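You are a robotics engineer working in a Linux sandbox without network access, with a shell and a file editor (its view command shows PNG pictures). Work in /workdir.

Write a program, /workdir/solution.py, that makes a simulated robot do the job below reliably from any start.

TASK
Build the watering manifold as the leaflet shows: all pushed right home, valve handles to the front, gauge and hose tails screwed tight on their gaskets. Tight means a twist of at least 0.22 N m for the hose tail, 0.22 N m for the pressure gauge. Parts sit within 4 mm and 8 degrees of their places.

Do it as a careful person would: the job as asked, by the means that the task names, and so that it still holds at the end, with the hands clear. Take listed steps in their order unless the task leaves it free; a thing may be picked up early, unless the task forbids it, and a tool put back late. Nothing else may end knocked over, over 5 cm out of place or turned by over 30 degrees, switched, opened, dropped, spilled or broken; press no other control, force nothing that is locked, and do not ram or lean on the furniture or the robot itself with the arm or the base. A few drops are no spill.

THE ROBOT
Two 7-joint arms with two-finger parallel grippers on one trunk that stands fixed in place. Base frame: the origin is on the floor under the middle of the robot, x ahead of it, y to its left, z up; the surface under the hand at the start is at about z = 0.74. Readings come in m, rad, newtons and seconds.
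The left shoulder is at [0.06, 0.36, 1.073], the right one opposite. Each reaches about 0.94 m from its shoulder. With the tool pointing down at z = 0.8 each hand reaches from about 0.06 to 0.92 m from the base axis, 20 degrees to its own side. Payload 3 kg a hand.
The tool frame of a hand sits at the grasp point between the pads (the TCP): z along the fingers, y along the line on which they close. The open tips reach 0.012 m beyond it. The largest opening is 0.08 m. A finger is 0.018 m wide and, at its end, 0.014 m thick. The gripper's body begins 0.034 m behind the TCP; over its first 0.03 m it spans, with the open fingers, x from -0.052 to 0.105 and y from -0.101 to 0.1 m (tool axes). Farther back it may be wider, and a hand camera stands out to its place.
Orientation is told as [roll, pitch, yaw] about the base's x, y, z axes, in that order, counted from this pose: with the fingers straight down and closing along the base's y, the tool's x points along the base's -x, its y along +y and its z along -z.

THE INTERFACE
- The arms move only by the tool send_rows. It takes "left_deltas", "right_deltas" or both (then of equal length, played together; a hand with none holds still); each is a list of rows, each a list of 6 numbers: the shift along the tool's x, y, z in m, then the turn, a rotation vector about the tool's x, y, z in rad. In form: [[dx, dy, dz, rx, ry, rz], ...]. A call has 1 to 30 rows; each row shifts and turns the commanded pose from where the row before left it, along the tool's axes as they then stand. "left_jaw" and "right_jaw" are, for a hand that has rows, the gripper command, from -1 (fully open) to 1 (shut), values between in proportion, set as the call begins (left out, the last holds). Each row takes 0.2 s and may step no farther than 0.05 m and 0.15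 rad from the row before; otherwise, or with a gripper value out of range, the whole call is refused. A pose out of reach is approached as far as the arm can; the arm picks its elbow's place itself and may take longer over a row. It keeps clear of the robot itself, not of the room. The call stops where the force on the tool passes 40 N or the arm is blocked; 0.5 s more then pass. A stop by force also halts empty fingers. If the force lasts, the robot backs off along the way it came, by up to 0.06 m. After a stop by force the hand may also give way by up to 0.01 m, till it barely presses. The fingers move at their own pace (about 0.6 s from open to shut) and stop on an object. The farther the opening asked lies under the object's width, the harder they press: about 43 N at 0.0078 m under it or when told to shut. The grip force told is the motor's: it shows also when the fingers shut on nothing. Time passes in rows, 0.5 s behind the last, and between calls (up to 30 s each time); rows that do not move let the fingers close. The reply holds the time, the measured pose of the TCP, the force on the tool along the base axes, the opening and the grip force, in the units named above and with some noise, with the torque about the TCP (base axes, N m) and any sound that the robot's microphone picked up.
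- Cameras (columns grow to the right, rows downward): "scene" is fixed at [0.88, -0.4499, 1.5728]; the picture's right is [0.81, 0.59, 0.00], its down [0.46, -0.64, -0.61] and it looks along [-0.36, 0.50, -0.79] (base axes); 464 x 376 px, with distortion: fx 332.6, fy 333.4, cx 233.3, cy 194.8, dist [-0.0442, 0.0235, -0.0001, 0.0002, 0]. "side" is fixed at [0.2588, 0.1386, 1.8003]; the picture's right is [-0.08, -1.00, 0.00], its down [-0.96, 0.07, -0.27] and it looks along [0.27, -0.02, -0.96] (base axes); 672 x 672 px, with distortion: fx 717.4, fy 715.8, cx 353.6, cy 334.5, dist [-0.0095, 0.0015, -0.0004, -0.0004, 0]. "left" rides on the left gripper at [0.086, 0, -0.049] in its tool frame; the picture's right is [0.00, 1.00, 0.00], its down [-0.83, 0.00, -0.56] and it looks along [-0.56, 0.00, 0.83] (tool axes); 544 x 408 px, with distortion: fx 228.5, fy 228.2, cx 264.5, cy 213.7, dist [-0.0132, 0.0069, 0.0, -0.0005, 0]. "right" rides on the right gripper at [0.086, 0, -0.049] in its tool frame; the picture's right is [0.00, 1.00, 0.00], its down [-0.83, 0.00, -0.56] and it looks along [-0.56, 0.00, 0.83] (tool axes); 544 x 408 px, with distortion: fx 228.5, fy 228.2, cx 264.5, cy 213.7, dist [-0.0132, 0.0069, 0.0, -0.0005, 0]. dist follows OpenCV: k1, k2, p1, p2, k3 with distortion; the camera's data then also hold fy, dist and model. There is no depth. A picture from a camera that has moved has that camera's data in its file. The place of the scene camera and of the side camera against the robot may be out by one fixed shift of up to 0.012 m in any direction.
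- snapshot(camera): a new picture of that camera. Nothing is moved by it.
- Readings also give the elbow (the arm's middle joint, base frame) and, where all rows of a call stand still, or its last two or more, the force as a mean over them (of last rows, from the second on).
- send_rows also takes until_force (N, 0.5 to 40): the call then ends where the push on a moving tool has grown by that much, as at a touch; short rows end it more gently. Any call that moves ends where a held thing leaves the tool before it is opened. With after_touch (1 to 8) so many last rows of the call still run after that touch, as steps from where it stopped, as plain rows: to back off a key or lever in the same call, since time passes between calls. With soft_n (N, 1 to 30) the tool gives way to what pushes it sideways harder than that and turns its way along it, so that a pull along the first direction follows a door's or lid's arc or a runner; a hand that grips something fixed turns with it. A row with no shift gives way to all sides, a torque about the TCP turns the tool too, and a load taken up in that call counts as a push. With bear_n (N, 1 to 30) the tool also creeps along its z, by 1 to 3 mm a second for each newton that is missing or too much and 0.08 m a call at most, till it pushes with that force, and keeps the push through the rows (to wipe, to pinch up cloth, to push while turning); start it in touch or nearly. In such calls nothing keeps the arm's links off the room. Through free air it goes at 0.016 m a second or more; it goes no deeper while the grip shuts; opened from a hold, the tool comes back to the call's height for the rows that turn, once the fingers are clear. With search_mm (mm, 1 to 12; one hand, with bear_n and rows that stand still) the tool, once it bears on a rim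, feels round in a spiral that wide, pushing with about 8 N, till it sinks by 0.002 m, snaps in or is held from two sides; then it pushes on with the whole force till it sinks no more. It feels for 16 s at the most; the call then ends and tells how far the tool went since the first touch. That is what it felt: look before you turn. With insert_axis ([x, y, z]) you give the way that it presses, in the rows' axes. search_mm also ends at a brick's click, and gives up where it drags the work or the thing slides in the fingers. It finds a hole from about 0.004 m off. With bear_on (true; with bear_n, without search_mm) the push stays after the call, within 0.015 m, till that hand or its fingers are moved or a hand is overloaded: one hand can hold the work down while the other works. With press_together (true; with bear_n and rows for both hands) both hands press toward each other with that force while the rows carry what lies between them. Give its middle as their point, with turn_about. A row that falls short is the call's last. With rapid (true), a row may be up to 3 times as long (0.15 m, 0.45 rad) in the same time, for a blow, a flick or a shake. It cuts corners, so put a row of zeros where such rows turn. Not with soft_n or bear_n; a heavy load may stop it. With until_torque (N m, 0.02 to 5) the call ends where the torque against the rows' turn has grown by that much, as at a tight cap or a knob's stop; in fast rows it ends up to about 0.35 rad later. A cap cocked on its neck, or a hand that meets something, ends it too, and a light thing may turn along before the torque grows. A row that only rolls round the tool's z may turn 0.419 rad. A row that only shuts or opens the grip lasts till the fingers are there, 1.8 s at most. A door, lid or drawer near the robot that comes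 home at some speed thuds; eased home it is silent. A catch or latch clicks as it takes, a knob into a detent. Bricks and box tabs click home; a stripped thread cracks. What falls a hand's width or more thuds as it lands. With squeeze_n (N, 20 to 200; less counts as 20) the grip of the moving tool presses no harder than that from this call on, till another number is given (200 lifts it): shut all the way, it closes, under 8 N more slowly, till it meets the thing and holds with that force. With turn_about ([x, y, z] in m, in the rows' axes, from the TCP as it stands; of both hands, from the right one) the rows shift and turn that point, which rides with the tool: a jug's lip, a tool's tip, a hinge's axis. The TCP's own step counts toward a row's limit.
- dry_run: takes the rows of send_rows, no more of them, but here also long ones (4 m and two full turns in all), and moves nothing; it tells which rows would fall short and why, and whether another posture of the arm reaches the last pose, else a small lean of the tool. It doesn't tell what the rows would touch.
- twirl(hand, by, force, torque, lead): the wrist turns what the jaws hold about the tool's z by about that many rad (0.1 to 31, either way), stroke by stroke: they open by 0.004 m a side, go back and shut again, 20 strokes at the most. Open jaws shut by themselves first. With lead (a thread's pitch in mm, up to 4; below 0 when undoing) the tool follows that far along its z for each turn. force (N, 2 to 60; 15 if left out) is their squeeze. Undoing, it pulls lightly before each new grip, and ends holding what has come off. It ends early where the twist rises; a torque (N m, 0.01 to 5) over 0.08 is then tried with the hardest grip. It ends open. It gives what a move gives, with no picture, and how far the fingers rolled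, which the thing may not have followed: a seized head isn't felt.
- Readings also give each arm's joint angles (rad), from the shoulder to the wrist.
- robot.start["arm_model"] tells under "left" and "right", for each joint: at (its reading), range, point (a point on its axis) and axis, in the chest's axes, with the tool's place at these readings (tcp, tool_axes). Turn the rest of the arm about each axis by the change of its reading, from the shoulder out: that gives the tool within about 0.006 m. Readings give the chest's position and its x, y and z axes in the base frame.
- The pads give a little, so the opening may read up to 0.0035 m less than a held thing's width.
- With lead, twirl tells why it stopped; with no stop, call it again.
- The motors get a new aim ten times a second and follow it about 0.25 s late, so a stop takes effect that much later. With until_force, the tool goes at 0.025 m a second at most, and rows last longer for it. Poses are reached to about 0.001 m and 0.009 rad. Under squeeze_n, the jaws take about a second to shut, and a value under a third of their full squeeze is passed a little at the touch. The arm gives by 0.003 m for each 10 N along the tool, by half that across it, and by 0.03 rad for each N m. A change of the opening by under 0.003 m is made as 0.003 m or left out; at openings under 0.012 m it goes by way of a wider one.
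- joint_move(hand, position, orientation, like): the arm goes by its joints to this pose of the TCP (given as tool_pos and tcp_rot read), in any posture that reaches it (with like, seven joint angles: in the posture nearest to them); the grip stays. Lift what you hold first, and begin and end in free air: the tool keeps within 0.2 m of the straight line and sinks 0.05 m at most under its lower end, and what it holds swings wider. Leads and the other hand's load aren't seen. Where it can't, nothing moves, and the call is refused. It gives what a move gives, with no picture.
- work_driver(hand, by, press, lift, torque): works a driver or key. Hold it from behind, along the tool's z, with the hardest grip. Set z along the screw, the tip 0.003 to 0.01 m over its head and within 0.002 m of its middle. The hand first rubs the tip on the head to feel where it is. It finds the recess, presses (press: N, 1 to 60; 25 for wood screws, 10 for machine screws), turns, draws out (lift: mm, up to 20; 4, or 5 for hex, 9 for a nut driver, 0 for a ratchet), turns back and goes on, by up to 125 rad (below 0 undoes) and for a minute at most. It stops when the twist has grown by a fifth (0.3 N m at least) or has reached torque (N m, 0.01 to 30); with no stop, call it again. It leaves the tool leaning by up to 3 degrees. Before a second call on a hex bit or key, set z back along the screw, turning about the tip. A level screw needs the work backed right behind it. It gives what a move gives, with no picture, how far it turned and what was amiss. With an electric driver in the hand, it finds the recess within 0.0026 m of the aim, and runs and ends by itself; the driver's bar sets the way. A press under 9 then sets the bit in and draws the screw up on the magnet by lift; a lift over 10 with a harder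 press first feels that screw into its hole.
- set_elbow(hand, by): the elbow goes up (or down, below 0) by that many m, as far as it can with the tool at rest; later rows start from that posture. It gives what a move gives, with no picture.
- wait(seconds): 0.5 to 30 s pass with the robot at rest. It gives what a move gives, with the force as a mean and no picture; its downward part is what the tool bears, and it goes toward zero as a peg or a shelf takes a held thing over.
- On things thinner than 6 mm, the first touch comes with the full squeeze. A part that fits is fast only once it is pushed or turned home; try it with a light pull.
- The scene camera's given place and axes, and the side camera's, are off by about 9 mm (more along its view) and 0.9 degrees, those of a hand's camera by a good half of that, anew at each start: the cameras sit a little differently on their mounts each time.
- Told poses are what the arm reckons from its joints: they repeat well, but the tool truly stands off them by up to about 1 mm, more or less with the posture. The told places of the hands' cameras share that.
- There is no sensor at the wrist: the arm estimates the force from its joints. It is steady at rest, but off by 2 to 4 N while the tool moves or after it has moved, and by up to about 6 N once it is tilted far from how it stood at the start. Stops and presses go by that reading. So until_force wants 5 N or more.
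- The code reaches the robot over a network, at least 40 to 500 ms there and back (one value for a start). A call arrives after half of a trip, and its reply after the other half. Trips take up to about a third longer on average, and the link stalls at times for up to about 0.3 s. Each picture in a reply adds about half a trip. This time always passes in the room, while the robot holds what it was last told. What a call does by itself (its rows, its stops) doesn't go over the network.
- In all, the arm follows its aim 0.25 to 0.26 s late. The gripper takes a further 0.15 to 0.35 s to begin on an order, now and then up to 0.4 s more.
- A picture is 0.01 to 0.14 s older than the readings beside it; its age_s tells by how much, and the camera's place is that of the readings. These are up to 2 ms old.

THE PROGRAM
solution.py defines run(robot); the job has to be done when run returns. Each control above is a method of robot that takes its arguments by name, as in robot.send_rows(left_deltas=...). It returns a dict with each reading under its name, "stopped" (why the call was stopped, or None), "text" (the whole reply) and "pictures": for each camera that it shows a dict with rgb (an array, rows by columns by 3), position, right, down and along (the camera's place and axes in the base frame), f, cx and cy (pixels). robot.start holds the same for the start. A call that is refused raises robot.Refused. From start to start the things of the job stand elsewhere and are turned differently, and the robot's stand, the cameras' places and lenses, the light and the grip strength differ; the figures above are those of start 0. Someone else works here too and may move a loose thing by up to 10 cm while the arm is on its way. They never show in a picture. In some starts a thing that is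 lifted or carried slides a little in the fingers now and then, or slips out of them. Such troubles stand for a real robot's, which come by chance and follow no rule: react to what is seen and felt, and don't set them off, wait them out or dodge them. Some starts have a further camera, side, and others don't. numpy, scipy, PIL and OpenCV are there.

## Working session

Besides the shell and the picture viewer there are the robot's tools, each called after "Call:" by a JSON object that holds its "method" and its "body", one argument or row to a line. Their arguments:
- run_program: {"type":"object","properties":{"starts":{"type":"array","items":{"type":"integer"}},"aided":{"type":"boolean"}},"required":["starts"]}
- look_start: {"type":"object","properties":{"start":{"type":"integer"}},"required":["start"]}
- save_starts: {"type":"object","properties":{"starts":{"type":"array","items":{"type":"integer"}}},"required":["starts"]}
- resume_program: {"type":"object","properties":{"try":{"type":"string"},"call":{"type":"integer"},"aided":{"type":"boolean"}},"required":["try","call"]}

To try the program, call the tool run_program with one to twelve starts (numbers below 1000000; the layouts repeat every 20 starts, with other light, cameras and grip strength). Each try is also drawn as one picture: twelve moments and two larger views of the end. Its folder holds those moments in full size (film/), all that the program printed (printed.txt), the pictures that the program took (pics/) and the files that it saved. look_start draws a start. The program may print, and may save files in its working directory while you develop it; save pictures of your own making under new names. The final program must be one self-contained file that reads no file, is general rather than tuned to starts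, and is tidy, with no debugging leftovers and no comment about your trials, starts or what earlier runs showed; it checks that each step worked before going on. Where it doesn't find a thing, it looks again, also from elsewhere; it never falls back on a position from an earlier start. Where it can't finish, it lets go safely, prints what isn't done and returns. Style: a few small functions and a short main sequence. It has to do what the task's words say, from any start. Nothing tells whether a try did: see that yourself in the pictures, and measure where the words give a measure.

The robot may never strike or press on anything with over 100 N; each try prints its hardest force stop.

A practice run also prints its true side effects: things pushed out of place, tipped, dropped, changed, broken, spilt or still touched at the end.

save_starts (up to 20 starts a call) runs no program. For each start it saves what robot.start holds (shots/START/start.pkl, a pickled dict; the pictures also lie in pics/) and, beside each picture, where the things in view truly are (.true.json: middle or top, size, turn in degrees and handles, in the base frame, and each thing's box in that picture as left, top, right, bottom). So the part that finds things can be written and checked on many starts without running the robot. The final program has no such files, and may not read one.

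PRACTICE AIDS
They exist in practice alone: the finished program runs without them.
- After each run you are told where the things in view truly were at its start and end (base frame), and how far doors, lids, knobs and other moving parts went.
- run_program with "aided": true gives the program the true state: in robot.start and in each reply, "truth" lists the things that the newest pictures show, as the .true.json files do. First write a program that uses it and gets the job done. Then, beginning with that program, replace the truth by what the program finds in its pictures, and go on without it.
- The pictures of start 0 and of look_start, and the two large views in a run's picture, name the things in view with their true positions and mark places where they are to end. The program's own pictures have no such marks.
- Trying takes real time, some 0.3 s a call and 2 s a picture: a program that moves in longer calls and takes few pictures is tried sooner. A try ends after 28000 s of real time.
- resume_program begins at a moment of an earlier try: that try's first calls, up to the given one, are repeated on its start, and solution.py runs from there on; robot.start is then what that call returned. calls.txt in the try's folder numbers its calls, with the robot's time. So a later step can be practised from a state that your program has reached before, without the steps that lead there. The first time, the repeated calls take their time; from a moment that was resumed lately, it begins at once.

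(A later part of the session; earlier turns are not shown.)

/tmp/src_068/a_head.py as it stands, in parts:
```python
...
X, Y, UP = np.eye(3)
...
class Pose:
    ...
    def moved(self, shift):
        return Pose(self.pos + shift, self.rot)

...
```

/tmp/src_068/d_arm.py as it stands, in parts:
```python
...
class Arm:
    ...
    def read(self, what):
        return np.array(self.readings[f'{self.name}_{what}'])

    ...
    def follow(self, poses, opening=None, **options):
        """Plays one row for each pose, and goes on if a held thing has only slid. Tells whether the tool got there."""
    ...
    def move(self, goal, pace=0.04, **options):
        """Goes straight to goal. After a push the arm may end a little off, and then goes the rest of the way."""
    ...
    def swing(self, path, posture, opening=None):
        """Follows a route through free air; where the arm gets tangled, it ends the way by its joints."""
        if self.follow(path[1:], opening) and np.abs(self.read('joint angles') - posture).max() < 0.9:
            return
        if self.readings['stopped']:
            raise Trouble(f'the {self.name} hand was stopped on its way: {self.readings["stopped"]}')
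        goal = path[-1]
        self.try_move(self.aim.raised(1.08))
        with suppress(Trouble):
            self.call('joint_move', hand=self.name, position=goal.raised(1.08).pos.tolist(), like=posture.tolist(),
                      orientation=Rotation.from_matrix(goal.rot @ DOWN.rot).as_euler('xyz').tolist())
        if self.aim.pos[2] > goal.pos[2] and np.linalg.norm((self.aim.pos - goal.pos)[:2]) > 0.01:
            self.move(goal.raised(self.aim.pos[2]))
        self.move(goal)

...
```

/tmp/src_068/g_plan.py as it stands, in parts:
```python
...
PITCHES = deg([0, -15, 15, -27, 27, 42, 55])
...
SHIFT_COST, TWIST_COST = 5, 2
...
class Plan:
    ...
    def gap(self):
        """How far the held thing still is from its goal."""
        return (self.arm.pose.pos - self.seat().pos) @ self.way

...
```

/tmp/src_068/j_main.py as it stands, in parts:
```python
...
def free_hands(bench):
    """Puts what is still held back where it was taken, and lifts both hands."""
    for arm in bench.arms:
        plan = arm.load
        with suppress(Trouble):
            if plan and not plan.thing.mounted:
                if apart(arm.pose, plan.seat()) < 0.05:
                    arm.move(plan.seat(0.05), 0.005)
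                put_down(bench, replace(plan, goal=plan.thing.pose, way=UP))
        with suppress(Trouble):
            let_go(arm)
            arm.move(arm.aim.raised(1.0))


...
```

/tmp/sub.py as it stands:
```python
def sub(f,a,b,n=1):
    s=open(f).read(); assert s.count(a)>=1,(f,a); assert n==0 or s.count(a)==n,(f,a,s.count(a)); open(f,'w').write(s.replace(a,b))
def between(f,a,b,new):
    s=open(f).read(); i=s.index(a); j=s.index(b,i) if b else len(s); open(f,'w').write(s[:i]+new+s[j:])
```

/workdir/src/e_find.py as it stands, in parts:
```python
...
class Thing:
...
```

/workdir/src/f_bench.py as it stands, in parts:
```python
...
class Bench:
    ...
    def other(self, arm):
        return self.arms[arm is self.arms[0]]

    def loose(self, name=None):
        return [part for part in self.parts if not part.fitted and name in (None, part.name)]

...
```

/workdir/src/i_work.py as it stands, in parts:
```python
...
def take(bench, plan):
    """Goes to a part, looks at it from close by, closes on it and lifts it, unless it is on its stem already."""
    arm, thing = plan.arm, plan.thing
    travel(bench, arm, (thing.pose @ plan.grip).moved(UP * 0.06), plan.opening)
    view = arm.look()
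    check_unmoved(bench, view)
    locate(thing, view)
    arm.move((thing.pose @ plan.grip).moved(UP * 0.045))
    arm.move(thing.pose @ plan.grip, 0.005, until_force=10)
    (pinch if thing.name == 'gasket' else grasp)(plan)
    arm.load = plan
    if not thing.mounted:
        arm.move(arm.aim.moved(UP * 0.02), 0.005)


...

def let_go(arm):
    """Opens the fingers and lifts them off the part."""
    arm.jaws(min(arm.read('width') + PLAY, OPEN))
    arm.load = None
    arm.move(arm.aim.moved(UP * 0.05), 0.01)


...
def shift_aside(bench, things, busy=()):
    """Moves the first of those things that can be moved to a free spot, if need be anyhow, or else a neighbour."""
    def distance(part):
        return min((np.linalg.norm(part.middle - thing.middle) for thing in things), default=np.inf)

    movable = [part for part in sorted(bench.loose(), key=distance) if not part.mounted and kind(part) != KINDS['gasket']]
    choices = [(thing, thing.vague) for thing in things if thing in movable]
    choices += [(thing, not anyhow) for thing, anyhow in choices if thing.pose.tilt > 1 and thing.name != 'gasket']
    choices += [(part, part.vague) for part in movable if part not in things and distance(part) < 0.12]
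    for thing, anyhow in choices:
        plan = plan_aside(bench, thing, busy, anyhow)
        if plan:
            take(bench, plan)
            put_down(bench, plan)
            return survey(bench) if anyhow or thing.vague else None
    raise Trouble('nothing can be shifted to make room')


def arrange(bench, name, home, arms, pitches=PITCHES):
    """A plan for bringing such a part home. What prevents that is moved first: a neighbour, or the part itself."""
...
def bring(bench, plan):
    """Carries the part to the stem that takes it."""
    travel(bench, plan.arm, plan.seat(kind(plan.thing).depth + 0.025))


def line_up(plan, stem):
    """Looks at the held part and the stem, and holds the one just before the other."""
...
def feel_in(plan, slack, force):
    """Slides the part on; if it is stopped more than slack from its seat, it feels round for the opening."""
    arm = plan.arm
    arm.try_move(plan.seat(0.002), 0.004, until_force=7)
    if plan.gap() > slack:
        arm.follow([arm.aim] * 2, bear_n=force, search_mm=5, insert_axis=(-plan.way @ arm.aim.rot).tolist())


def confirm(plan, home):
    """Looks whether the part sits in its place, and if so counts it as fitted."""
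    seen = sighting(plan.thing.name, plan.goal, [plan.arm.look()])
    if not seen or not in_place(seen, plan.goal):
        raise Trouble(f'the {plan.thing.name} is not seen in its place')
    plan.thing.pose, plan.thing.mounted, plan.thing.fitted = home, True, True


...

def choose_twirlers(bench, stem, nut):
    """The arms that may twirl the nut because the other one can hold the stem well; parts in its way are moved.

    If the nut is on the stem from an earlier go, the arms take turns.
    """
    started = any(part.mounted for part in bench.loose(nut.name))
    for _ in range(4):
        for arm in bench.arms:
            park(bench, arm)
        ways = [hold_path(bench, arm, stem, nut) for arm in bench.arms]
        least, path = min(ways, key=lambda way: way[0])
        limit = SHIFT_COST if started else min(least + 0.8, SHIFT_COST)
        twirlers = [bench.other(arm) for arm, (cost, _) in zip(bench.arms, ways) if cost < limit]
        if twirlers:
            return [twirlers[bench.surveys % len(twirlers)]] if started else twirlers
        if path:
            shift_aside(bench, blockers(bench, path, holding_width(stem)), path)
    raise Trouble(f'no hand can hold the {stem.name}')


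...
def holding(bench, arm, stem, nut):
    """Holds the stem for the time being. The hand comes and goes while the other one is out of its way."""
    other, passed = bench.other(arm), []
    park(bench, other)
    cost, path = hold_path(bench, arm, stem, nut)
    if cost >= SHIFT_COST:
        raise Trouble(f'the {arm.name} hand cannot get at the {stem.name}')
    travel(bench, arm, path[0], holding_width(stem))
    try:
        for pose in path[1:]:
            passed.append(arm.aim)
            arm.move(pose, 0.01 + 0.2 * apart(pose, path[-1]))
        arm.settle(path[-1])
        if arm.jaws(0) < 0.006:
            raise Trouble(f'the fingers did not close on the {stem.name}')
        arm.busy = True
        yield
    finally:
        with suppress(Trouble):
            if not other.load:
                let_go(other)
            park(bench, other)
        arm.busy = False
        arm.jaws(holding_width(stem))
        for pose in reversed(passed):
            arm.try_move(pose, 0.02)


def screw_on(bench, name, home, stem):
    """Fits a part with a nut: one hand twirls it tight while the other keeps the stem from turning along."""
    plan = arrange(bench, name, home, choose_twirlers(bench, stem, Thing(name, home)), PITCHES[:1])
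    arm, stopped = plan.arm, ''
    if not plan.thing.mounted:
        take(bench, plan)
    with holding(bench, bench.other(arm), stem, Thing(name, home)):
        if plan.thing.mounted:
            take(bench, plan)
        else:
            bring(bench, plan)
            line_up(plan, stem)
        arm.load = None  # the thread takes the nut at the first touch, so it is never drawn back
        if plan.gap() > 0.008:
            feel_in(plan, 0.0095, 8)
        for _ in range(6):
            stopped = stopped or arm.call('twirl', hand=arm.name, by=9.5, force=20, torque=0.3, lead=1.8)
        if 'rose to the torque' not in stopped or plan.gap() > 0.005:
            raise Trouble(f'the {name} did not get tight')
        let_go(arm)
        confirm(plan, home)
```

```bash
cd /workdir; cat src/b_shapes.py src/c_view.py
```

```text
# ---------------------------------------------------------------- shapes of the parts

class Turned:
    """A turned solid, given by its section: (radius, height) corners in mm, anticlockwise."""
    CELL, MARGIN, SIDES = 0.00025, 0.02, 32

    def __init__(self, colour, section, place=frame()):
        self.colour, self.place = colour, place
        self.section = np.array(section) / 1000
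        self.low = self.section[:, 1].min() - self.MARGIN
        cells = (self.section - [0, self.low]) / self.CELL
        solid = np.zeros((cells.max(0) + self.MARGIN / self.CELL).astype(int)[::-1], np.uint8)
        cv2.fillPoly(solid, [np.round(cells).astype(np.int32)], 1)
        outside, inside = distance_transform_edt(1 - solid), distance_transform_edt(solid)
        self.depth = (outside - np.maximum(inside - 1, 0)) * self.CELL
        reach, top = self.section.max(0)
        self.corners = place @ list(itertools.product((-reach, reach), (-reach, reach), (self.low + self.MARGIN, top)))

    def distance(self, points):
        p = self.place.inverse() @ points
        cells = np.stack([p[..., 2] - self.low, np.hypot(p[..., 0], p[..., 1])]) / self.CELL
        return map_coordinates(self.depth, cells, order=0, mode='nearest')

    def edges(self):
        """Rows of point, direction, the normals of the two faces that meet there, and sharpness."""
        def spun(vector, shift=0.0):
            angle = (np.arange(self.SIDES) + shift) * 2 * np.pi / self.SIDES
            return np.c_[vector[0] * np.cos(angle), vector[0] * np.sin(angle), np.full(self.SIDES, vector[1])]

        steps = np.roll(self.section, -1, 0) - self.section
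        normals = unit(steps[:, ::-1] * [1, -1])
        rows = []
        for corner, step, normal, before in zip(self.section, steps, normals, np.roll(normals, 1, 0)):
            if corner[0] > 0 and before[0] * normal[1] > before[1] * normal[0]:
                rows.append((spun(corner), spun([1, 0], self.SIDES / 4), spun(before), spun(normal),
                             before @ normal < 0.6))
            count = int(abs(step[1]) / 0.003) if corner[0] > 0 else 0
            for part in (np.arange(count) + 0.5) / max(count, 1):
                rows.append((spun(corner + part * step), spun(unit(step)), spun(normal, -0.5), spun(normal, 0.5), False))
        rot = self.place.rot.T
        return np.vstack([np.c_[self.place @ p, t @ rot, a @ rot, b @ rot, np.full(self.SIDES, sharp)]
                          for p, t, a, b, sharp in rows])


class Slab:
    """A box between two corners in mm."""

    def __init__(self, colour, low, high):
        self.colour, self.corners = colour, np.array([low, high]) / 1000

    def distance(self, points):
        beyond = np.maximum(self.corners[0] - points, points - self.corners[1])
        return np.linalg.norm(np.maximum(beyond, 0), axis=-1) + np.minimum(beyond.max(-1), 0)

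    def edges(self):
        rows, middle, half = [], self.corners.mean(0), np.ptp(self.corners, axis=0) / 2
        for along, first, second in ((X, Y, UP), (X, -Y, UP), (Y, X, UP), (Y, -X, UP)):
            for step in np.arange(0.003 - half @ along, half @ along, 0.005):
                rows.append(np.r_[middle + half * (first + second) + step * along, along, first, second, 1])
        return np.array(rows)


class Shape:
    """Coloured pieces, with their edges and with sample points inside, on and around them."""

    def __init__(self, *pieces):
        self.pieces = pieces
        self.edges = np.vstack([piece.edges() for piece in pieces])
        corners = np.vstack([piece.corners for piece in pieces])
        spans = zip(corners.min(0) - 0.012, corners.max(0) + 0.012)
        grid = np.stack(np.meshgrid(*[np.arange(a, b, 0.003) for a, b in spans]), -1)
        grid += np.random.default_rng(0).uniform(-0.0015, 0.0015, grid.shape)
        depth = self.distance(grid)
        beside = np.minimum.accumulate(depth, axis=2) > 0.005

        def some(chosen, count):
            return np.random.default_rng(0).permutation(grid[chosen])[:count]

        inner, hues = (depth < -0.0005) & (depth > -0.008), self.colours(grid)
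        self.inside = np.vstack([some(inner & (hues == hue), 90) for hue in np.unique(hues[inner])])
        self.around, self.skin = some(beside & (depth < 0.01), 150), some((depth < 0.0002) & (depth > -0.002), 1500)

    def colours(self, points):
        """The paint of the piece that is nearest to each point."""
        nearest = np.argmin([piece.distance(points) for piece in self.pieces], axis=0)
        return np.array([HUES[piece.colour] for piece in self.pieces])[nearest]

    def distance(self, points):
        return np.min([piece.distance(points) for piece in self.pieces], axis=0)

    def contour(self, eye):
        """Points and directions of the outline and the creases that are seen from eye."""
        sight = unit(eye - self.edges[:, :3])
        first, second = [(self.edges[:, k:k + 3] * sight).sum(1) > 0 for k in (6, 9)]
        shown = (first != second) | (first & (self.edges[:, 12] > 0))
        edges, sight = self.edges[shown], sight[shown]
        rays = edges[:, None, :3] + sight[:, None] * np.geomspace(0.0005, 0.08, 24)[:, None]
        edges = edges[self.distance(rays).min(1) > -0.0005]
        return edges[:, :3], edges[:, 3:6]


def tube(colour, radius, low, high, bore=0.0, place=frame()):
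    mouth = [(bore, high), (bore, high - 2), (0, high - 2)] if bore else [(0, high)]
    return Turned(colour, [(0, low), (radius, low), (radius, high), *mouth], place)


def valve(colour):
    body = [(0, 0), (15.7, 0), (15.7, 15), (19.2, 24), (20.5, 31), (20.7, 44), (19.5, 52), (17.8, 62), (13, 62),
            (13, 76), (8.8, 76), (8.8, 74), (0, 74)]
    return Shape(Turned('grey', body), tube(colour, 11.3, 18, 30.5, place=frame(z=0.0375, pitch=deg(90))),
                 tube(colour, 5.8, 13.5, 65, place=frame(x=0.0355)))


# Log colour of each paint against the table's: the two ends of its run of (red/green, blue/green),
# the spread beside that run, and the range of its lightness.
PAINTS = {
    'table': ((-0.12, -0.09), (0.07, 0.045), 0.035, (-1.5, 0.8)),
    'white': ((0.19, 0.1), (0.29, 0.24), 0.035, (-0.7, 1.5)),
    'grey': ((0.08, 0.17), (0.24, 0.33), 0.04, (-1.1, 0.3)),
    'black': ((0.15, 0.15), (0.4, 0.05), 0.12, (-3.0, -1.4)),
    'wood': ((0.44, 0.0), (0.52, -0.19), 0.045, (-0.8, 0.8)),
    'orange': ((0.95, -0.2), (1.2, -1.0), 0.11, (-1.4, 0.6)),
    'red': ((1.1, 0.12), (1.8, 0.05), 0.11, (-1.4, 0.6)),
    'yellow': ((0.46, -0.38), (0.45, -2.4), 0.08, (-1.4, 0.6)),
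    'blue': ((-0.05, 0.6), (-0.33, 0.95), 0.11, (-1.4, 0.6)),
}
HUES = {name: k for k, name in enumerate(PAINTS)}
VALVES = ('red valve', 'blue valve', 'yellow valve')
SOCKETS = (0.1425, 0.0475, -0.0475, -0.1425)  # along the manifold, from the brass end
PEGS = [frame(y=y, z=0.0207) for y in (0.0975, 0.0325, -0.0325, -0.0975)]
PIPE = frame(z=0.036, yaw=deg(90), pitch=deg(90))
SHAPES = {
    'manifold': Shape(tube('grey', 15.7, -189, 190, place=PIPE), tube('white', 13, -216, -189, place=PIPE),
                      tube('yellow', 17.6, 190, 210.5, place=PIPE), Slab('wood', (-40, -199.5, 0), (40, 199.5, 11.7)),
                      *[tube('grey', 15.7, 36, 82.5, 13.1, frame(y=y)) for y in SOCKETS]),
    'peg strip': Shape(Slab('wood', (-30, -130, 0), (30, 130, 8)),
                       *[tube('wood', r, -12.7, top, place=peg) for peg in PEGS for r, top in ((12.3, 1), (16.3, -1.8))]),
    'stop end': Shape(Turned('grey', [(13.2, 0), (15.8, 0), (15.8, 24.5), (14, 27.5), (0, 27.5), (0, 24), (13.2, 24)])),
    'riser': Shape(tube('white', 13, 0, 70, 10.4)),
    'red valve': valve('red'),
    'blue valve': valve('blue'),
    'yellow valve': valve('yellow'),
    'adaptor': Shape(tube('grey', 15.7, 0, 22), tube('grey', 17.8, 22, 36), tube('grey', 13, 36, 50, 8.8)),
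    'gasket': Shape(Turned('black', [(15 + 2.4 * np.cos(a), 2 * np.sin(a)) for a in np.arange(8) * np.pi / 4])),
    'hose tail': Shape(Turned('orange', [(13.7, 0), (16.8, 0), (16.8, 15), (7.8, 15), (7.9, 36), (7.1, 42.6),
                                         (4.6, 42.6), (4.6, 12), (13.7, 12)])),
    'gauge': Shape(tube('yellow', 16.8, 0, 16), tube('black', 24.9, 23.5, 43.7), tube('white', 22.7, 40, 44)),
}
# Tilt and roll, in degrees, of the parts that have fallen over.
LYING = {'end': [(90, 0), (180, 0)], 'riser': [(90, 0)], 'valve': [(90, 70), (90, 0), (90, -70)],
         'adaptor': [(90, 0), (180, 0)], 'gasket': [(18, 0), (35, 0), (60, 0), (90, 0)], 'tail': [(112, 0)],
         'gauge': [(70, 0), (180, 0)]}
# ---------------------------------------------------------------- pictures

def hand_boxes(opening):
    """The hand as boxes in the tool frame, the fingers first."""
    boxes = []
    for side in (-1, 1):
        for thick, back, front in ((0.015, -0.009, 0.012), (0.026, -0.034, -0.009)):
            near, far = sorted(side * (opening / 2 + np.array([0, thick])))
            boxes.append([(-0.0095, near, back), (0.0095, far, front)])
    return np.array(boxes + [[(-0.022, -0.101, -0.1), (0.022, 0.101, -0.034)],
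                             [(-0.034, -0.101, -0.15), (0.034, 0.101, -0.06)],
                             [(-0.052, -0.017, -0.08), (-0.02, 0.017, -0.044)],
                             [(0.02, -0.016, -0.1), (0.11, 0.016, -0.047)],
                             [(-0.046, -0.046, -0.26), (0.046, 0.046, -0.1)]])


def corners(boxes):
    return np.array([corner for box in boxes for corner in itertools.product(*box.T)])


def log_colour(rgb):
    r, g, b = np.moveaxis(np.log(rgb + 4), -1, 0)
    return np.stack([(r + g + b) / 3, r - g, b - g], -1)


class Camera:
    """What is learnt about a hand camera: how it sits on its mount and how it shows the table's green."""

    def __init__(self):
        self.mount, self.green = np.zeros(6), None

    def learn_green(self, views):
        spots = np.array(list(itertools.product(np.arange(0.32, 0.75, 0.01), np.arange(-0.4, 0.5, 0.01), [TABLE])))
        seen = np.vstack([log_colour(v.sample(v.rgb, v.project(spots[v.shows(spots)]))) for v in views])
        tint = seen[:, 1] + seen[:, 2]
        self.green = np.median(seen[tint < np.percentile(tint, 85)], axis=0)


class View:
    """A picture from a hand camera."""

    def __init__(self, picture, camera, tool, opening):
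        self.picture, self.camera = picture, camera
        u, _, vt = np.linalg.svd(np.stack([picture['right'], picture['down'], picture['along']], 1))
        self.told = Pose(np.array(picture['position']), u @ vt)
        self.rgb = cv2.GaussianBlur(picture['rgb'].astype(np.float32), (0, 0), 0.8)
        self.tones = self.rgb @ np.float32([[0.33, -1.2, 0.8], [0.34, 2.4, 0.0], [0.33, -1.2, -0.8]])
        self.tool, self.opening, self.cached = tool, opening, {}

    @property
    def pose(self):
        return self.told @ Pose(self.camera.mount[3:], turn(self.camera.mount[:3]))

    def project(self, points):
        p, lens = self.pose.inverse() @ points, self.picture
        x, y = [np.clip(p[..., k] / np.maximum(p[..., 2], 1e-3), -3, 3) for k in (0, 1)]
        k1, k2, p1, p2, k3 = lens['dist']
        r = x * x + y * y
        gain = 1 + np.minimum(r, 3) * (k1 + np.minimum(r, 3) * k2)
        return np.stack([lens['f'] * (x * gain + 2 * p1 * x * y + p2 * (r + 2 * x * x)) + lens['cx'],
                         lens['fy'] * (y * gain + p1 * (r + 2 * y * y) + 2 * p2 * x * y) + lens['cy']], -1)

    @staticmethod
    def sample(image, pixels):
        if pixels.size == 0:
            return np.zeros(pixels.shape[:-1] + image.shape[2:], np.float32)
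        grid = pixels.astype(np.float32).reshape(len(pixels), -1, 2)
        return cv2.remap(image, grid, None, cv2.INTER_LINEAR).reshape(pixels.shape[:-1] + image.shape[2:])

    def open_view(self):
        """1 where the hand itself is not in the way."""
        key = ('open', *self.camera.mount)
        if key not in self.cached:
            mask = np.ones(self.rgb.shape[:2], np.float32)
            for box in hand_boxes(self.opening)[:5]:
                pixels = self.project(self.tool @ corners([box]))
                cv2.fillConvexPoly(mask, cv2.convexHull(np.round(pixels).astype(np.int32)), 0)
            size = 7 if self.camera.mount.any() else 31
            self.cached[key] = cv2.erode(mask, np.ones((size, size)), borderValue=0)
        return self.cached[key]

    def shows(self, points):
        return self.sample(self.open_view(), self.project(points)) > 0.99

    def paints(self):
        """For each pixel, how likely each paint is. A thin dark line counts as black, however blurred."""
        if 'paints' not in self.cached:
            colour, like = log_colour(self.rgb) - self.camera.green, []
            for first, last, spread, lightness in PAINTS.values():
                run, tint = np.subtract(last, first), colour[..., 1:] - first
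                beside = tint - np.clip(tint @ run / (run @ run), 0, 1)[..., None] * run
                beyond = colour[..., 0] - np.clip(colour[..., 0], *lightness)
                like.append((1 + (beside ** 2).sum(-1) / spread ** 2 / 6 + (beyond / 0.35) ** 2) ** -4)
            dip = cv2.morphologyEx(colour[..., 0], cv2.MORPH_BLACKHAT, np.ones((9, 9)))
            line = np.clip(dip / 0.4 - 0.5, 0, 1)
            shares = like / (sum(like) + 0.01) * (1 - line)
            shares[HUES['black']] += line
            self.cached['paints'] = np.moveaxis(shares, 0, -1).astype(np.float32, order='C')
        return self.cached['paints']

    def edges_near(self, points, directions, reach):
        """The picture's edges within reach (pixels) of a contour: pixel, normal and strength of each."""
        pixels = self.project(points)
        along = unit(self.project(points + directions * 0.0005) - pixels)
        normals = along[:, ::-1] * [1, -1]
        offsets = np.arange(-reach - 1.5, reach + 1.6, 0.5)
        lines = pixels[:, None] + offsets[:, None] * normals[:, None]
        tones = sum(self.sample(self.tones, lines + k * along[:, None]) for k in (-1, 0, 1)) / 3
        slope = np.linalg.norm(tones[:, 4:] - tones[:, :-4], axis=-1) / (tones[..., 0].mean(1, keepdims=True) + 25)
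        left, middle, right = slope[:, :-2], slope[:, 1:-1], slope[:, 2:]
        offsets = offsets[3:-3]
        peaks = np.minimum(middle, 0.25) * ((middle >= left) & (middle > right)) * np.exp(-0.5 * (offsets / reach) ** 2)
        best = (np.arange(len(points)), peaks.argmax(1))
        fine = 0.25 * (left - right)[best] / np.minimum((left + right - 2 * middle)[best], -1e-6)
        found = pixels + (offsets[best[1]] + np.clip(fine, -0.25, 0.25))[:, None] * normals
        return found, normals, np.where(peaks[best] > 0, np.clip(middle[best] / 0.12 - 0.25, 0, 1), 0)


def fit_edges(views, shapes, place, values, spread, reaches=(4, 3, 2, 1.5)):
    """Adjusts values till the shapes, at the poses that place(values) gives, lie on the pictures' edges.

    spread tells how far off each value may be. Returns the values and the share of the contours that was met.
    """
    first = np.array(values, float)
    steps, met = np.zeros(len(first)), 0.0
    for reach in reaches:
        matches = []
        for (k, pose), view in itertools.product(enumerate(place(first + steps * spread)), views):
            points, directions = shapes[k].contour(pose.inverse() @ view.pose.pos)
            shown = view.shows(pose @ points)
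            if shown.sum() > 5:
                matches.append((view, k, points[shown],
                                *view.edges_near(pose @ points[shown], directions[shown] @ pose.rot.T, reach)))
        if not matches:
            break
        weights = np.concatenate([match[-1] for match in matches])

        def misses(steps):
            poses = place(first + steps * spread)
            return np.concatenate([((view.project(poses[k] @ points) - found) * normals).sum(1)
                                   for view, k, points, found, normals, _ in matches])

        def residuals(steps):
            miss = misses(steps) / (0.25 * reach)
            return np.r_[np.sign(miss) * np.sqrt(weights * np.log1p(miss ** 2)), steps]

        steps = least_squares(residuals, steps, max_nfev=12).x
        met = np.mean(weights * (np.abs(misses(steps)) < 1))
    place(first + steps * spread)
    return first + steps * spread, met
```

```bash
cd /workdir; cat src/e_find.py; cat dev/resume.sh dev/drop.py; cat /tmp/cfg.py /tmp/sub.py
```

```text
# ---------------------------------------------------------------- finding things

@dataclass(eq=False)
class Thing:
    name: str
    pose: Pose
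    mounted: bool = False  # on the manifold, finished or not
    fitted: bool = False
    vague: bool = False  # it is not sure how it lies

    @property
    def shape(self):
        return SHAPES[self.name]

    @property
    def middle(self):
        return self.pose @ self.shape.inside.mean(0)

    @property
    def skin(self):
        return self.pose @ self.shape.skin


class Evidence:
    """For each small cell of the space over the table: how much of each paint the views see in it."""
    CELL, LOW, COUNT, RIM = 0.004, np.array([0.16, -0.68, TABLE + 0.002]), (200, 365, 21), 70

    def __init__(self, views):
        self.doubt = 0.0  # for each spot: what is taken off the score of anything that seems to be there
        self.ground = self.LOW + np.moveaxis(np.indices((*self.COUNT[:2], 1)), 0, -1)[:, :, 0] * self.CELL
        layers = []
        for level in range(self.COUNT[2]):
            points, seen, count = self.ground + UP * level * self.CELL, 0, 0.3
            for view in views:
                pixels = view.project(points)
                shown = view.sample(view.open_view(), pixels)[..., None]
                seen, count = seen + shown * view.sample(view.paints(), pixels), count + shown
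            layers.append(np.moveaxis(seen / count, -1, 0))
        self.paint = np.pad(np.stack(layers, 1), [(0, 0), (0, 0), (self.RIM,) * 2, (self.RIM,) * 2])
        self.paint[HUES['table']] = np.minimum(self.paint[HUES['table']] / 0.3, 1)  # a few views tell that a cell is empty
        self.empty = self.paint[HUES['table'], :, self.RIM:-self.RIM, self.RIM:-self.RIM] > 0.5
        _, patches = cv2.connectedComponents(self.empty[0].astype(np.uint8))
        self.bare = patches == np.bincount(patches[self.empty[0]], minlength=1).argmax()

    def near(self, points, distance):
        """The spots that have one of those points over them, give or take that distance."""
        return cKDTree(points[:, :2]).query(self.ground[..., :2], distance_upper_bound=distance)[0] < distance

    def mean(self, points, colours):
        """The mean of those paints at those points, for each shift of the points over the table."""
        cells = np.round((points - UP * self.LOW[2]) / self.CELL).astype(int) + [self.RIM, self.RIM, 0]
        kept = (points[:, 2] > TABLE) & (cells[:, 2] < self.COUNT[2])
        return sum(self.paint[colour, z, x:x + self.COUNT[0], y:y + self.COUNT[1]]
                   for (x, y, z), colour in zip(cells[kept], colours[kept])) / kept.sum()

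    def scores(self, shape, pose):
        own, beside = [self.mean(pose @ points, shape.colours(points)) for points in (shape.inside, shape.around)]
        hollow, free = [self.mean(pose @ points, np.full(len(points), HUES['table']))
                        for points in (shape.inside, shape.around)]
        solid = shape is not SHAPES['gasket']
        return own - 0.4 * beside + 0.5 * solid * (free - hollow) - self.doubt

    def candidates(self, name, poses, others):
        """Likely places for such a thing that are clear of the others, with their scores, the best first."""
        close, peaks, tried = distance_transform_edt(~self.bare) * self.CELL < 0.06, [], []
        for pose in poses:
            scores = close * (self.scores(SHAPES[name], pose) - 0.1 * (pose.axis[2] < 0.9))
            tops = (scores > 0.2) & (scores == cv2.dilate(scores, np.ones((7, 7))))
            peaks += [(score, spot, pose) for score, spot in zip(scores[tops], self.ground[tops] * [1, 1, 0])]
        for score, spot, pose in sorted(peaks, key=lambda peak: -peak[0]):
            if not any(np.abs(spot - other).max() < 0.014 and pose.axis @ axis > 0.85 for other, axis in tried):
                tried.append((spot, pose.axis))
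                thing = Thing(name, pose.moved(spot))
                if not any(overlap(thing, other) for other in others):
                    yield score, thing
            if len(tried) == 200:
                return


def overlap(thing, other):
    """Whether the thing takes the other's space. A gasket is so thin that much of it is close to what it lies on."""
    shared = np.mean(other.shape.distance(other.pose.inverse() @ thing.pose @ thing.shape.inside) < 0.001)
    return shared > (0.45 if thing.name == 'gasket' else 0.08)


def likeness(thing, views):
    """The share of a thing's place that has the thing's colours in the views."""
    points, shares = thing.pose @ thing.shape.inside, []
    for view in views:
        paints = view.sample(view.paints(), view.project(points))
        shares += list(paints[np.arange(len(points)), thing.shape.colours(thing.shape.inside)][view.shows(points)])
    return np.mean(shares) if shares else 0.0


def resting_poses(name, leaning):
    """The ways in which a part may rest on the table, or lean on something, with its middle over the origin."""
    shape, yaws = SHAPES[name], deg(np.arange(0, 360, 30))
    attitudes = [(0, 0), *LYING[name.split()[-1]]]
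    if leaning:
        attitudes = itertools.product(range(30, 180, 20), range(0, 360, 45 if 'valve' in name else 360))
    poses = [frame(yaw=yaw, pitch=deg(tilt)) @ frame(yaw=deg(roll))
             for tilt, roll in attitudes for yaw in (yaws if tilt % 180 or 'valve' in name else [0])]
    return [grounded(shape, pose.moved(-(pose @ shape.inside.mean(0)))) for pose in poses]


def grounded(shape, pose):
    return pose.moved(UP * (TABLE - (pose @ shape.edges[:, :3])[:, 2].min()))


def nudged(pose, values):
    """The pose after a shift and a turn about its own origin, in base axes."""
    return Pose(pose.pos + values[:3], turn(values[3:]) @ pose.rot)


def calibrate(arm, views, things):
    """Finds how the arm's camera sits on its mount, and with it the true places of things that stand on the table."""
    def place(values):
        arm.camera.mount = values[:6]
        return [nudged(thing.pose, np.r_[x, y, 0, 0, 0, yaw]) for thing, (x, y, yaw) in zip(things, values[6:].reshape(-1, 3))]

    spread = np.r_[[0.01] * 3, [0.006] * 3, [0.008, 0.008, 0.04] * len(things)]
    values, met = fit_edges(views, [thing.shape for thing in things], place, np.r_[arm.camera.mount, 0 * spread[6:]],
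                            spread, (14, 11, 8, 6, 4, 3, 2, 1.5, 1.5))
    for thing, pose in zip(things, place(values)):
        thing.pose = pose
    return met


def refine(thing, views, reaches=(4, 3, 2, 1.5), spread=(0.004, 0.004, 0, 0, 0, 0.3)):
    """Lays a thing on the edges in the views that show it best. Returns the share of its contours that was met."""
    def place(values):
        return [Pose(middle + values[:3], turn(values[3:])) @ thing.pose.moved(-middle)]

    upright = thing.pose.axis[2] > 0.9
    middle = thing.pose.pos if upright else thing.middle
    spread = np.multiply(spread, [1, 1, 1, 1, 1, thing.name.endswith(('valve', 'strip')) or not upright])
    views = sorted(views, key=lambda view: np.linalg.norm(view.pose.pos - middle) + (not view.shows(thing.middle[None])[0]))[:6]
    values, met = fit_edges(views, [thing.shape], place, np.zeros(6), spread, reaches)
    thing.pose = place(values)[0]
    return met


def search(name, count, evidence, views, others, level, leaning):
    """Rated guesses for count such parts at that level over the table."""
    others, poses = list(others), [pose.moved(UP * level) for pose in resting_poses(name, leaning)]
    for score, thing in itertools.islice(evidence.candidates(name, poses, others), 50 if leaning else count + 6):
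        met = 0 if leaning else refine(thing, views)
        plain = thing.pose.tilt < 0.1 and score + 2 * met > 2
        if plain:
            others.append(thing)
        else:
            tipped = replace(thing)
            freely = refine(tipped, views, (8, 6, 4, 3, 2, 1.5), (0.004, 0.004, 0.004, 0.15, 0.15, 0.3))
            if freely > met + 0.1:
                thing, met = tipped, freely
        if name not in VALVES or name == max(VALVES, key=lambda valve: likeness(Thing(valve, thing.pose), views)):
            yield score + 2 * met, thing
            count -= plain
        if not count:
            return
#!/bin/bash
# usage: resume.sh run_dir step [last]
cd /workdir; python - "$@" <<'P'
import sys,pickle
d,k=sys.argv[1],int(sys.argv[2]); last=int(sys.argv[3]) if len(sys.argv)>3 else 17
s=pickle.load(open(f'{d}/state{k:02d}.pkl','rb')); print('resume at call',s['calls'])
open('/tmp/res.py','w').write(f'''
def main(robot):
    bench=restore(robot,'/workdir/{d}/state{k:02d}.pkl')
    for name,place in LEAFLET[{k}:{last}]: fit(bench,name,place)
    pickle.dump(state(bench),open('state{last:02d}.pkl','wb'))
''')
P
dev/build.sh dev/hook.py /tmp/res.py
DROP={'rng':None,'left':None,'done':set(),'n':0}
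_follow=Arm.follow
def follow(s,poses,opening=None,**o):
    plan=s.load
    if plan and DROP['left'] is not None and DROP['plan'] is plan and not plan.thing.mounted:
        for k,p in enumerate(poses):
            prev=poses[k-1] if k else s.aim; phase=DROP['phase']; d=np.linalg.norm((p.pos-plan.seat().pos)[:2]); up=p.pos[2]-(plan.thing.pose@plan.grip).pos[2]
            hit=up>DROP['left'] if phase==0 else (up>0.05 and d<DROP['left']) if phase==1 else d<0.002 and up>0.03
            if hit:
                DROP['left']=None
                if k: _follow(s,poses[:k],opening,**o)
                _follow(s,poses[k:k+3],min(float(s.read('width'))+0.012,0.08)); P('SAY DROP',plan.thing.name,'phase',phase,s.pose.pos*1000); s.jaws(0); s.readings['stopped']='TEST DROP'; return False
    return _follow(s,poses,opening,**o)
Arm.follow=follow
_take2=take
def take(bench,plan):
    if DROP['rng'] is None: DROP['rng']=np.random.default_rng(int(bench.fixtures[0].pose.pos[0]*1e6)%10000+SEED)
    step=sum(p.fitted for p in bench.parts); r=DROP['rng']; DROP['left']=None
    if caller()!='shift_aside' and step not in DROP['done']:
        DROP['done'].add(step)
        if r.random()<RATE(step):
            ph=r.choice(3,p=[0.45,0.35,0.2]); DROP.update(phase=ph,plan=plan,left=r.uniform(0.03,0.13) if ph==0 else r.uniform(0.1,0.9)*np.linalg.norm((plan.thing.pose.pos-plan.goal.pos)[:2]))
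    G['who']=caller(); _take2(bench,plan)
_fit2=fit
def fit(bench,name,place):
    try: _fit2(bench,name,place)
    except Trouble as t:
        P('SAY GIVEUP',t); GAVE.append(place.pos[1])
        if name=='stop end':
            bench.parts=[p for p in bench.parts if p.name!=name]+[Thing(name,bench.fixtures[0].pose@place,True,True)]
GAVE=[]
def main(robot):
    bench=Bench(robot); G['bench']=bench; persist(bench,'finding the parts',lambda:survey(bench))
    for name,place in LEAFLET[:LAST]:
        if place.pos[1] not in GAVE: fit(bench,name,place)
    for arm in bench.arms: park(bench,arm)
SEED=0; LAST=17; RATE=lambda step:0.45
def sub(f,a,b,n=1):
    s=open(f).read(); assert s.count(a)>=1,(f,a); assert n==0 or s.count(a)==n,(f,a,s.count(a)); open(f,'w').write(s.replace(a,b))
def between(f,a,b,new):
    s=open(f).read(); i=s.index(a); j=s.index(b,i) if b else len(s); open(f,'w').write(s[:i]+new+s[j:])
```

```bash
cd /workdir; cp -r src /tmp/src_069; cat > /tmp/e1.py <<'E'
import sys; sys.path.insert(0,'/tmp')
from sub import *
w='src/i_work.py'
between(w,'def choose_twirlers','    for _ in range(4):','''def set_on(bench, name, home, stem):
    """Sets a part with a nut on its spigot. The thread takes it at the first touch, so it is never drawn back."""
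    plan = arrange(bench, name, home, bench.arms)
    take(bench, plan)
    bring(bench, plan)
    line_up(plan, stem)
    plan.arm.load = None
    feel_in(plan, 0.0095, 8)
    plan.thing.pose, plan.thing.mounted = Pose(plan.goal.pos + UP * plan.gap(), home.rot), True
    let_go(plan.arm)


def choose_twirlers(bench, stem, nut, again):
    """The arms that may twirl the nut because the other one can hold the stem well; parts in its way are moved.

    If it is done again after a failure, the arms take turns.
    """
''')
sub(w,'limit = SHIFT_COST if started else','limit = SHIFT_COST if again else')
sub(w,'if started else twirlers','if again else twirlers')
between(w,'    plan = arrange(bench, name, home, choose_twirlers','        for _ in range(6):','''    nut, again = Thing(name, home), any(part.mounted for part in bench.loose(name))
    if not again:
        set_on(bench, name, home, stem)
    plan = arrange(bench, name, home, choose_twirlers(bench, stem, nut, again), PITCHES[:1])
    arm, stopped = plan.arm, ''
    with holding(bench, bench.other(arm), stem, nut):
        take(bench, plan)
''')
sub(w,'''    arm.load = plan
    if not thing.mounted:
        arm.move(arm.aim.moved(UP * 0.02), 0.005)''','''    if not thing.mounted:
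        arm.load = plan
        arm.move(arm.aim.moved(UP * 0.02), 0.005)''')
sub(w,'''            if not other.load:
                let_go(other)
''','''            let_go(other)
''')
sub(w,'''        let_go(arm)
        confirm(plan, home)''','''        let_go(arm)
        confirm(plan, home)''')
d='src/d_arm.py'
sub(d,'''        if self.follow(path[1:], opening) and np.abs(self.read('joint angles') - posture).max() < 0.9:
            return
''','''        arrived = self.follow(path[1:], opening)
        if arrived and (self.load or np.abs(self.read('joint angles') - posture).max() < 0.9):
            return
''')
m='src/j_main.py'
sub(m,'if plan and not plan.thing.mounted:','if plan:')
E
python /tmp/e1.py; sed -n '/^def set_on/,$p' src/i_work.py; awk 'length>120' src/*.py | wc -l;  awk 'length>124' src/*.py | wc -l
```

```text
def set_on(bench, name, home, stem):
    """Sets a part with a nut on its spigot. The thread takes it at the first touch, so it is never drawn back."""
    plan = arrange(bench, name, home, bench.arms)
    take(bench, plan)
    bring(bench, plan)
    line_up(plan, stem)
    plan.arm.load = None
    feel_in(plan, 0.0095, 8)
    plan.thing.pose, plan.thing.mounted = Pose(plan.goal.pos + UP * plan.gap(), home.rot), True
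    let_go(plan.arm)


def choose_twirlers(bench, stem, nut, again):
    """The arms that may twirl the nut because the other one can hold the stem well; parts in its way are moved.

    If it is done again after a failure, the arms take turns.
    """
    for _ in range(4):
        for arm in bench.arms:
            park(bench, arm)
        ways = [hold_path(bench, arm, stem, nut) for arm in bench.arms]
        least, path = min(ways, key=lambda way: way[0])
        limit = SHIFT_COST if again else min(least + 0.8, SHIFT_COST)
        twirlers = [bench.other(arm) for arm, (cost, _) in zip(bench.arms, ways) if cost < limit]
        if twirlers:
            return [twirlers[bench.surveys % len(twirlers)]] if again else twirlers
        if path:
            shift_aside(bench, blockers(bench, path, holding_width(stem)), path)
    raise Trouble(f'no hand can hold the {stem.name}')


@contextmanager
def holding(bench, arm, stem, nut):
    """Holds the stem for the time being. The hand comes and goes while the other one is out of its way."""
    other, passed = bench.other(arm), []
    park(bench, other)
    cost, path = hold_path(bench, arm, stem, nut)
    if cost >= SHIFT_COST:
        raise Trouble(f'the {arm.name} hand cannot get at the {stem.name}')
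    travel(bench, arm, path[0], holding_width(stem))
    try:
        for pose in path[1:]:
            passed.append(arm.aim)
            arm.move(pose, 0.01 + 0.2 * apart(pose, path[-1]))
        arm.settle(path[-1])
        if arm.jaws(0) < 0.006:
            raise Trouble(f'the fingers did not close on the {stem.name}')
        arm.busy = True
        yield
    finally:
        with suppress(Trouble):
            let_go(other)
            park(bench, other)
        arm.busy = False
        arm.jaws(holding_width(stem))
        for pose in reversed(passed):
            arm.try_move(pose, 0.02)


def screw_on(bench, name, home, stem):
    """Fits a part with a nut: one hand twirls it tight while the other keeps the stem from turning along."""
    nut, again = Thing(name, home), any(part.mounted for part in bench.loose(name))
    if not again:
        set_on(bench, name, home, stem)
    plan = arrange(bench, name, home, choose_twirlers(bench, stem, nut, again), PITCHES[:1])
    arm, stopped = plan.arm, ''
    with holding(bench, bench.other(arm), stem, nut):
        take(bench, plan)
        for _ in range(6):
            stopped = stopped or arm.call('twirl', hand=arm.name, by=9.5, force=20, torque=0.3, lead=1.8)
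        if 'rose to the torque' not in stopped or plan.gap() > 0.005:
            raise Trouble(f'the {name} did not get tight')
        let_go(arm)
        confirm(plan, home)
20
3
```

```bash
cd /workdir; grep -nE '^.{121,}$' src/*.py | cut -c1-175
```

```text
src/b_shapes.py:39:                rows.append((spun(corner + part * step), spun(unit(step)), spun(normal, -0.5), spun(normal, 0.5), False))
src/b_shapes.py:137:                       *[tube('wood', r, -12.7, top, place=peg) for peg in PEGS for r, top in ((12.3, 1), (16.3, -1.8))]),
src/d_arm.py:26:        self.tool = chest @ Pose(np.array(model['tcp']), Rotation.from_matrix(np.transpose(model['tool_axes'])).as_matrix())
src/e_find.py:40:        self.paint[HUES['table']] = np.minimum(self.paint[HUES['table']] / 0.3, 1)  # a few views tell that a cell is empty
src/e_find.py:119:        return [nudged(thing.pose, np.r_[x, y, 0, 0, 0, yaw]) for thing, (x, y, yaw) in zip(things, values[6:].reshape(-1, 3))]
src/e_find.py:137:    views = sorted(views, key=lambda view: np.linalg.norm(view.pose.pos - middle) + (not view.shows(thing.middle[None])[0]))[:6]
src/f_bench.py:52:        """Finds the loose parts: gaskets on their pegs, then parts on the table, on a board or leaning, bright ones first."""
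src/f_bench.py:54:        self.parts = [part for part in self.parts if part.mounted] + [ring for ring in rings if darkness(ring, views) > 0.4]
src/g_plan.py:62:    return [pose.moved(way * out + UP * up) for out, up in ((0, 0), (0.02, 0), (0.045, 0), (0.045, 0.04), (0.045, 0.08))]
src/g_plan.py:156:    room = cKDTree(np.vstack([bench.points()] + [pose @ corners(hand_boxes(OPEN)) for pose in busy])[:, :2]).query(spots)[0]
src/g_plan.py:195:    It stays under the other hand, which twirls the nut. Returns the cost and the poses; these are None if there is no way.
src/h_look.py:4:OUTLOOKS = ((0.4, 0.42, 0, 0.35), (0.62, 0.4, 0, 0.55), (0.7, 0.26, -1.3, 0.55), (0.62, 0.1, 0, 0.55), (0.4, 0.14, 0, 0.35))
src/h_look.py:19:    needed = [next((level for level in np.arange(0.84, 1.08, 0.01) if clear(pose.raised(level))), 1.08) for pose in path]
src/h_look.py:78:        own = look_from(bench, arm, [[hand([x, y * arm.side, 1.04], (yaw + more) * arm.side, pitch) for more in (shift, 0)]
src/h_look.py:164:            for down in downs for slide in np.arange(0, kind(plan.thing).slide, 0.003) for pitch in np.arange(-3, 4) * 0.08]
src/h_look.py:172:    rings = {slide: Thing('gasket', view.tool @ frame(z=slide) @ plan.grip.inverse()) for slide in np.arange(-2, 16) / 1000}
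src/i_work.py:46:    The jaws move in whole millimetres from where they stand, so after a firm grip, going off and back leaves a light one.
src/i_work.py:94:    movable = [part for part in sorted(bench.loose(), key=distance) if not part.mounted and kind(part) != KINDS['gasket']]
src/i_work.py:214:    poses = list(itertools.compress(poses, np.isfinite(costs(arm, poses, UP, hand_boxes(0.045), [bench.points([stem])]))))
src/j_main.py:31:    """Fits one part. After a mishap it first finds out whether the part has stayed on its stem, and where all else is."""
```

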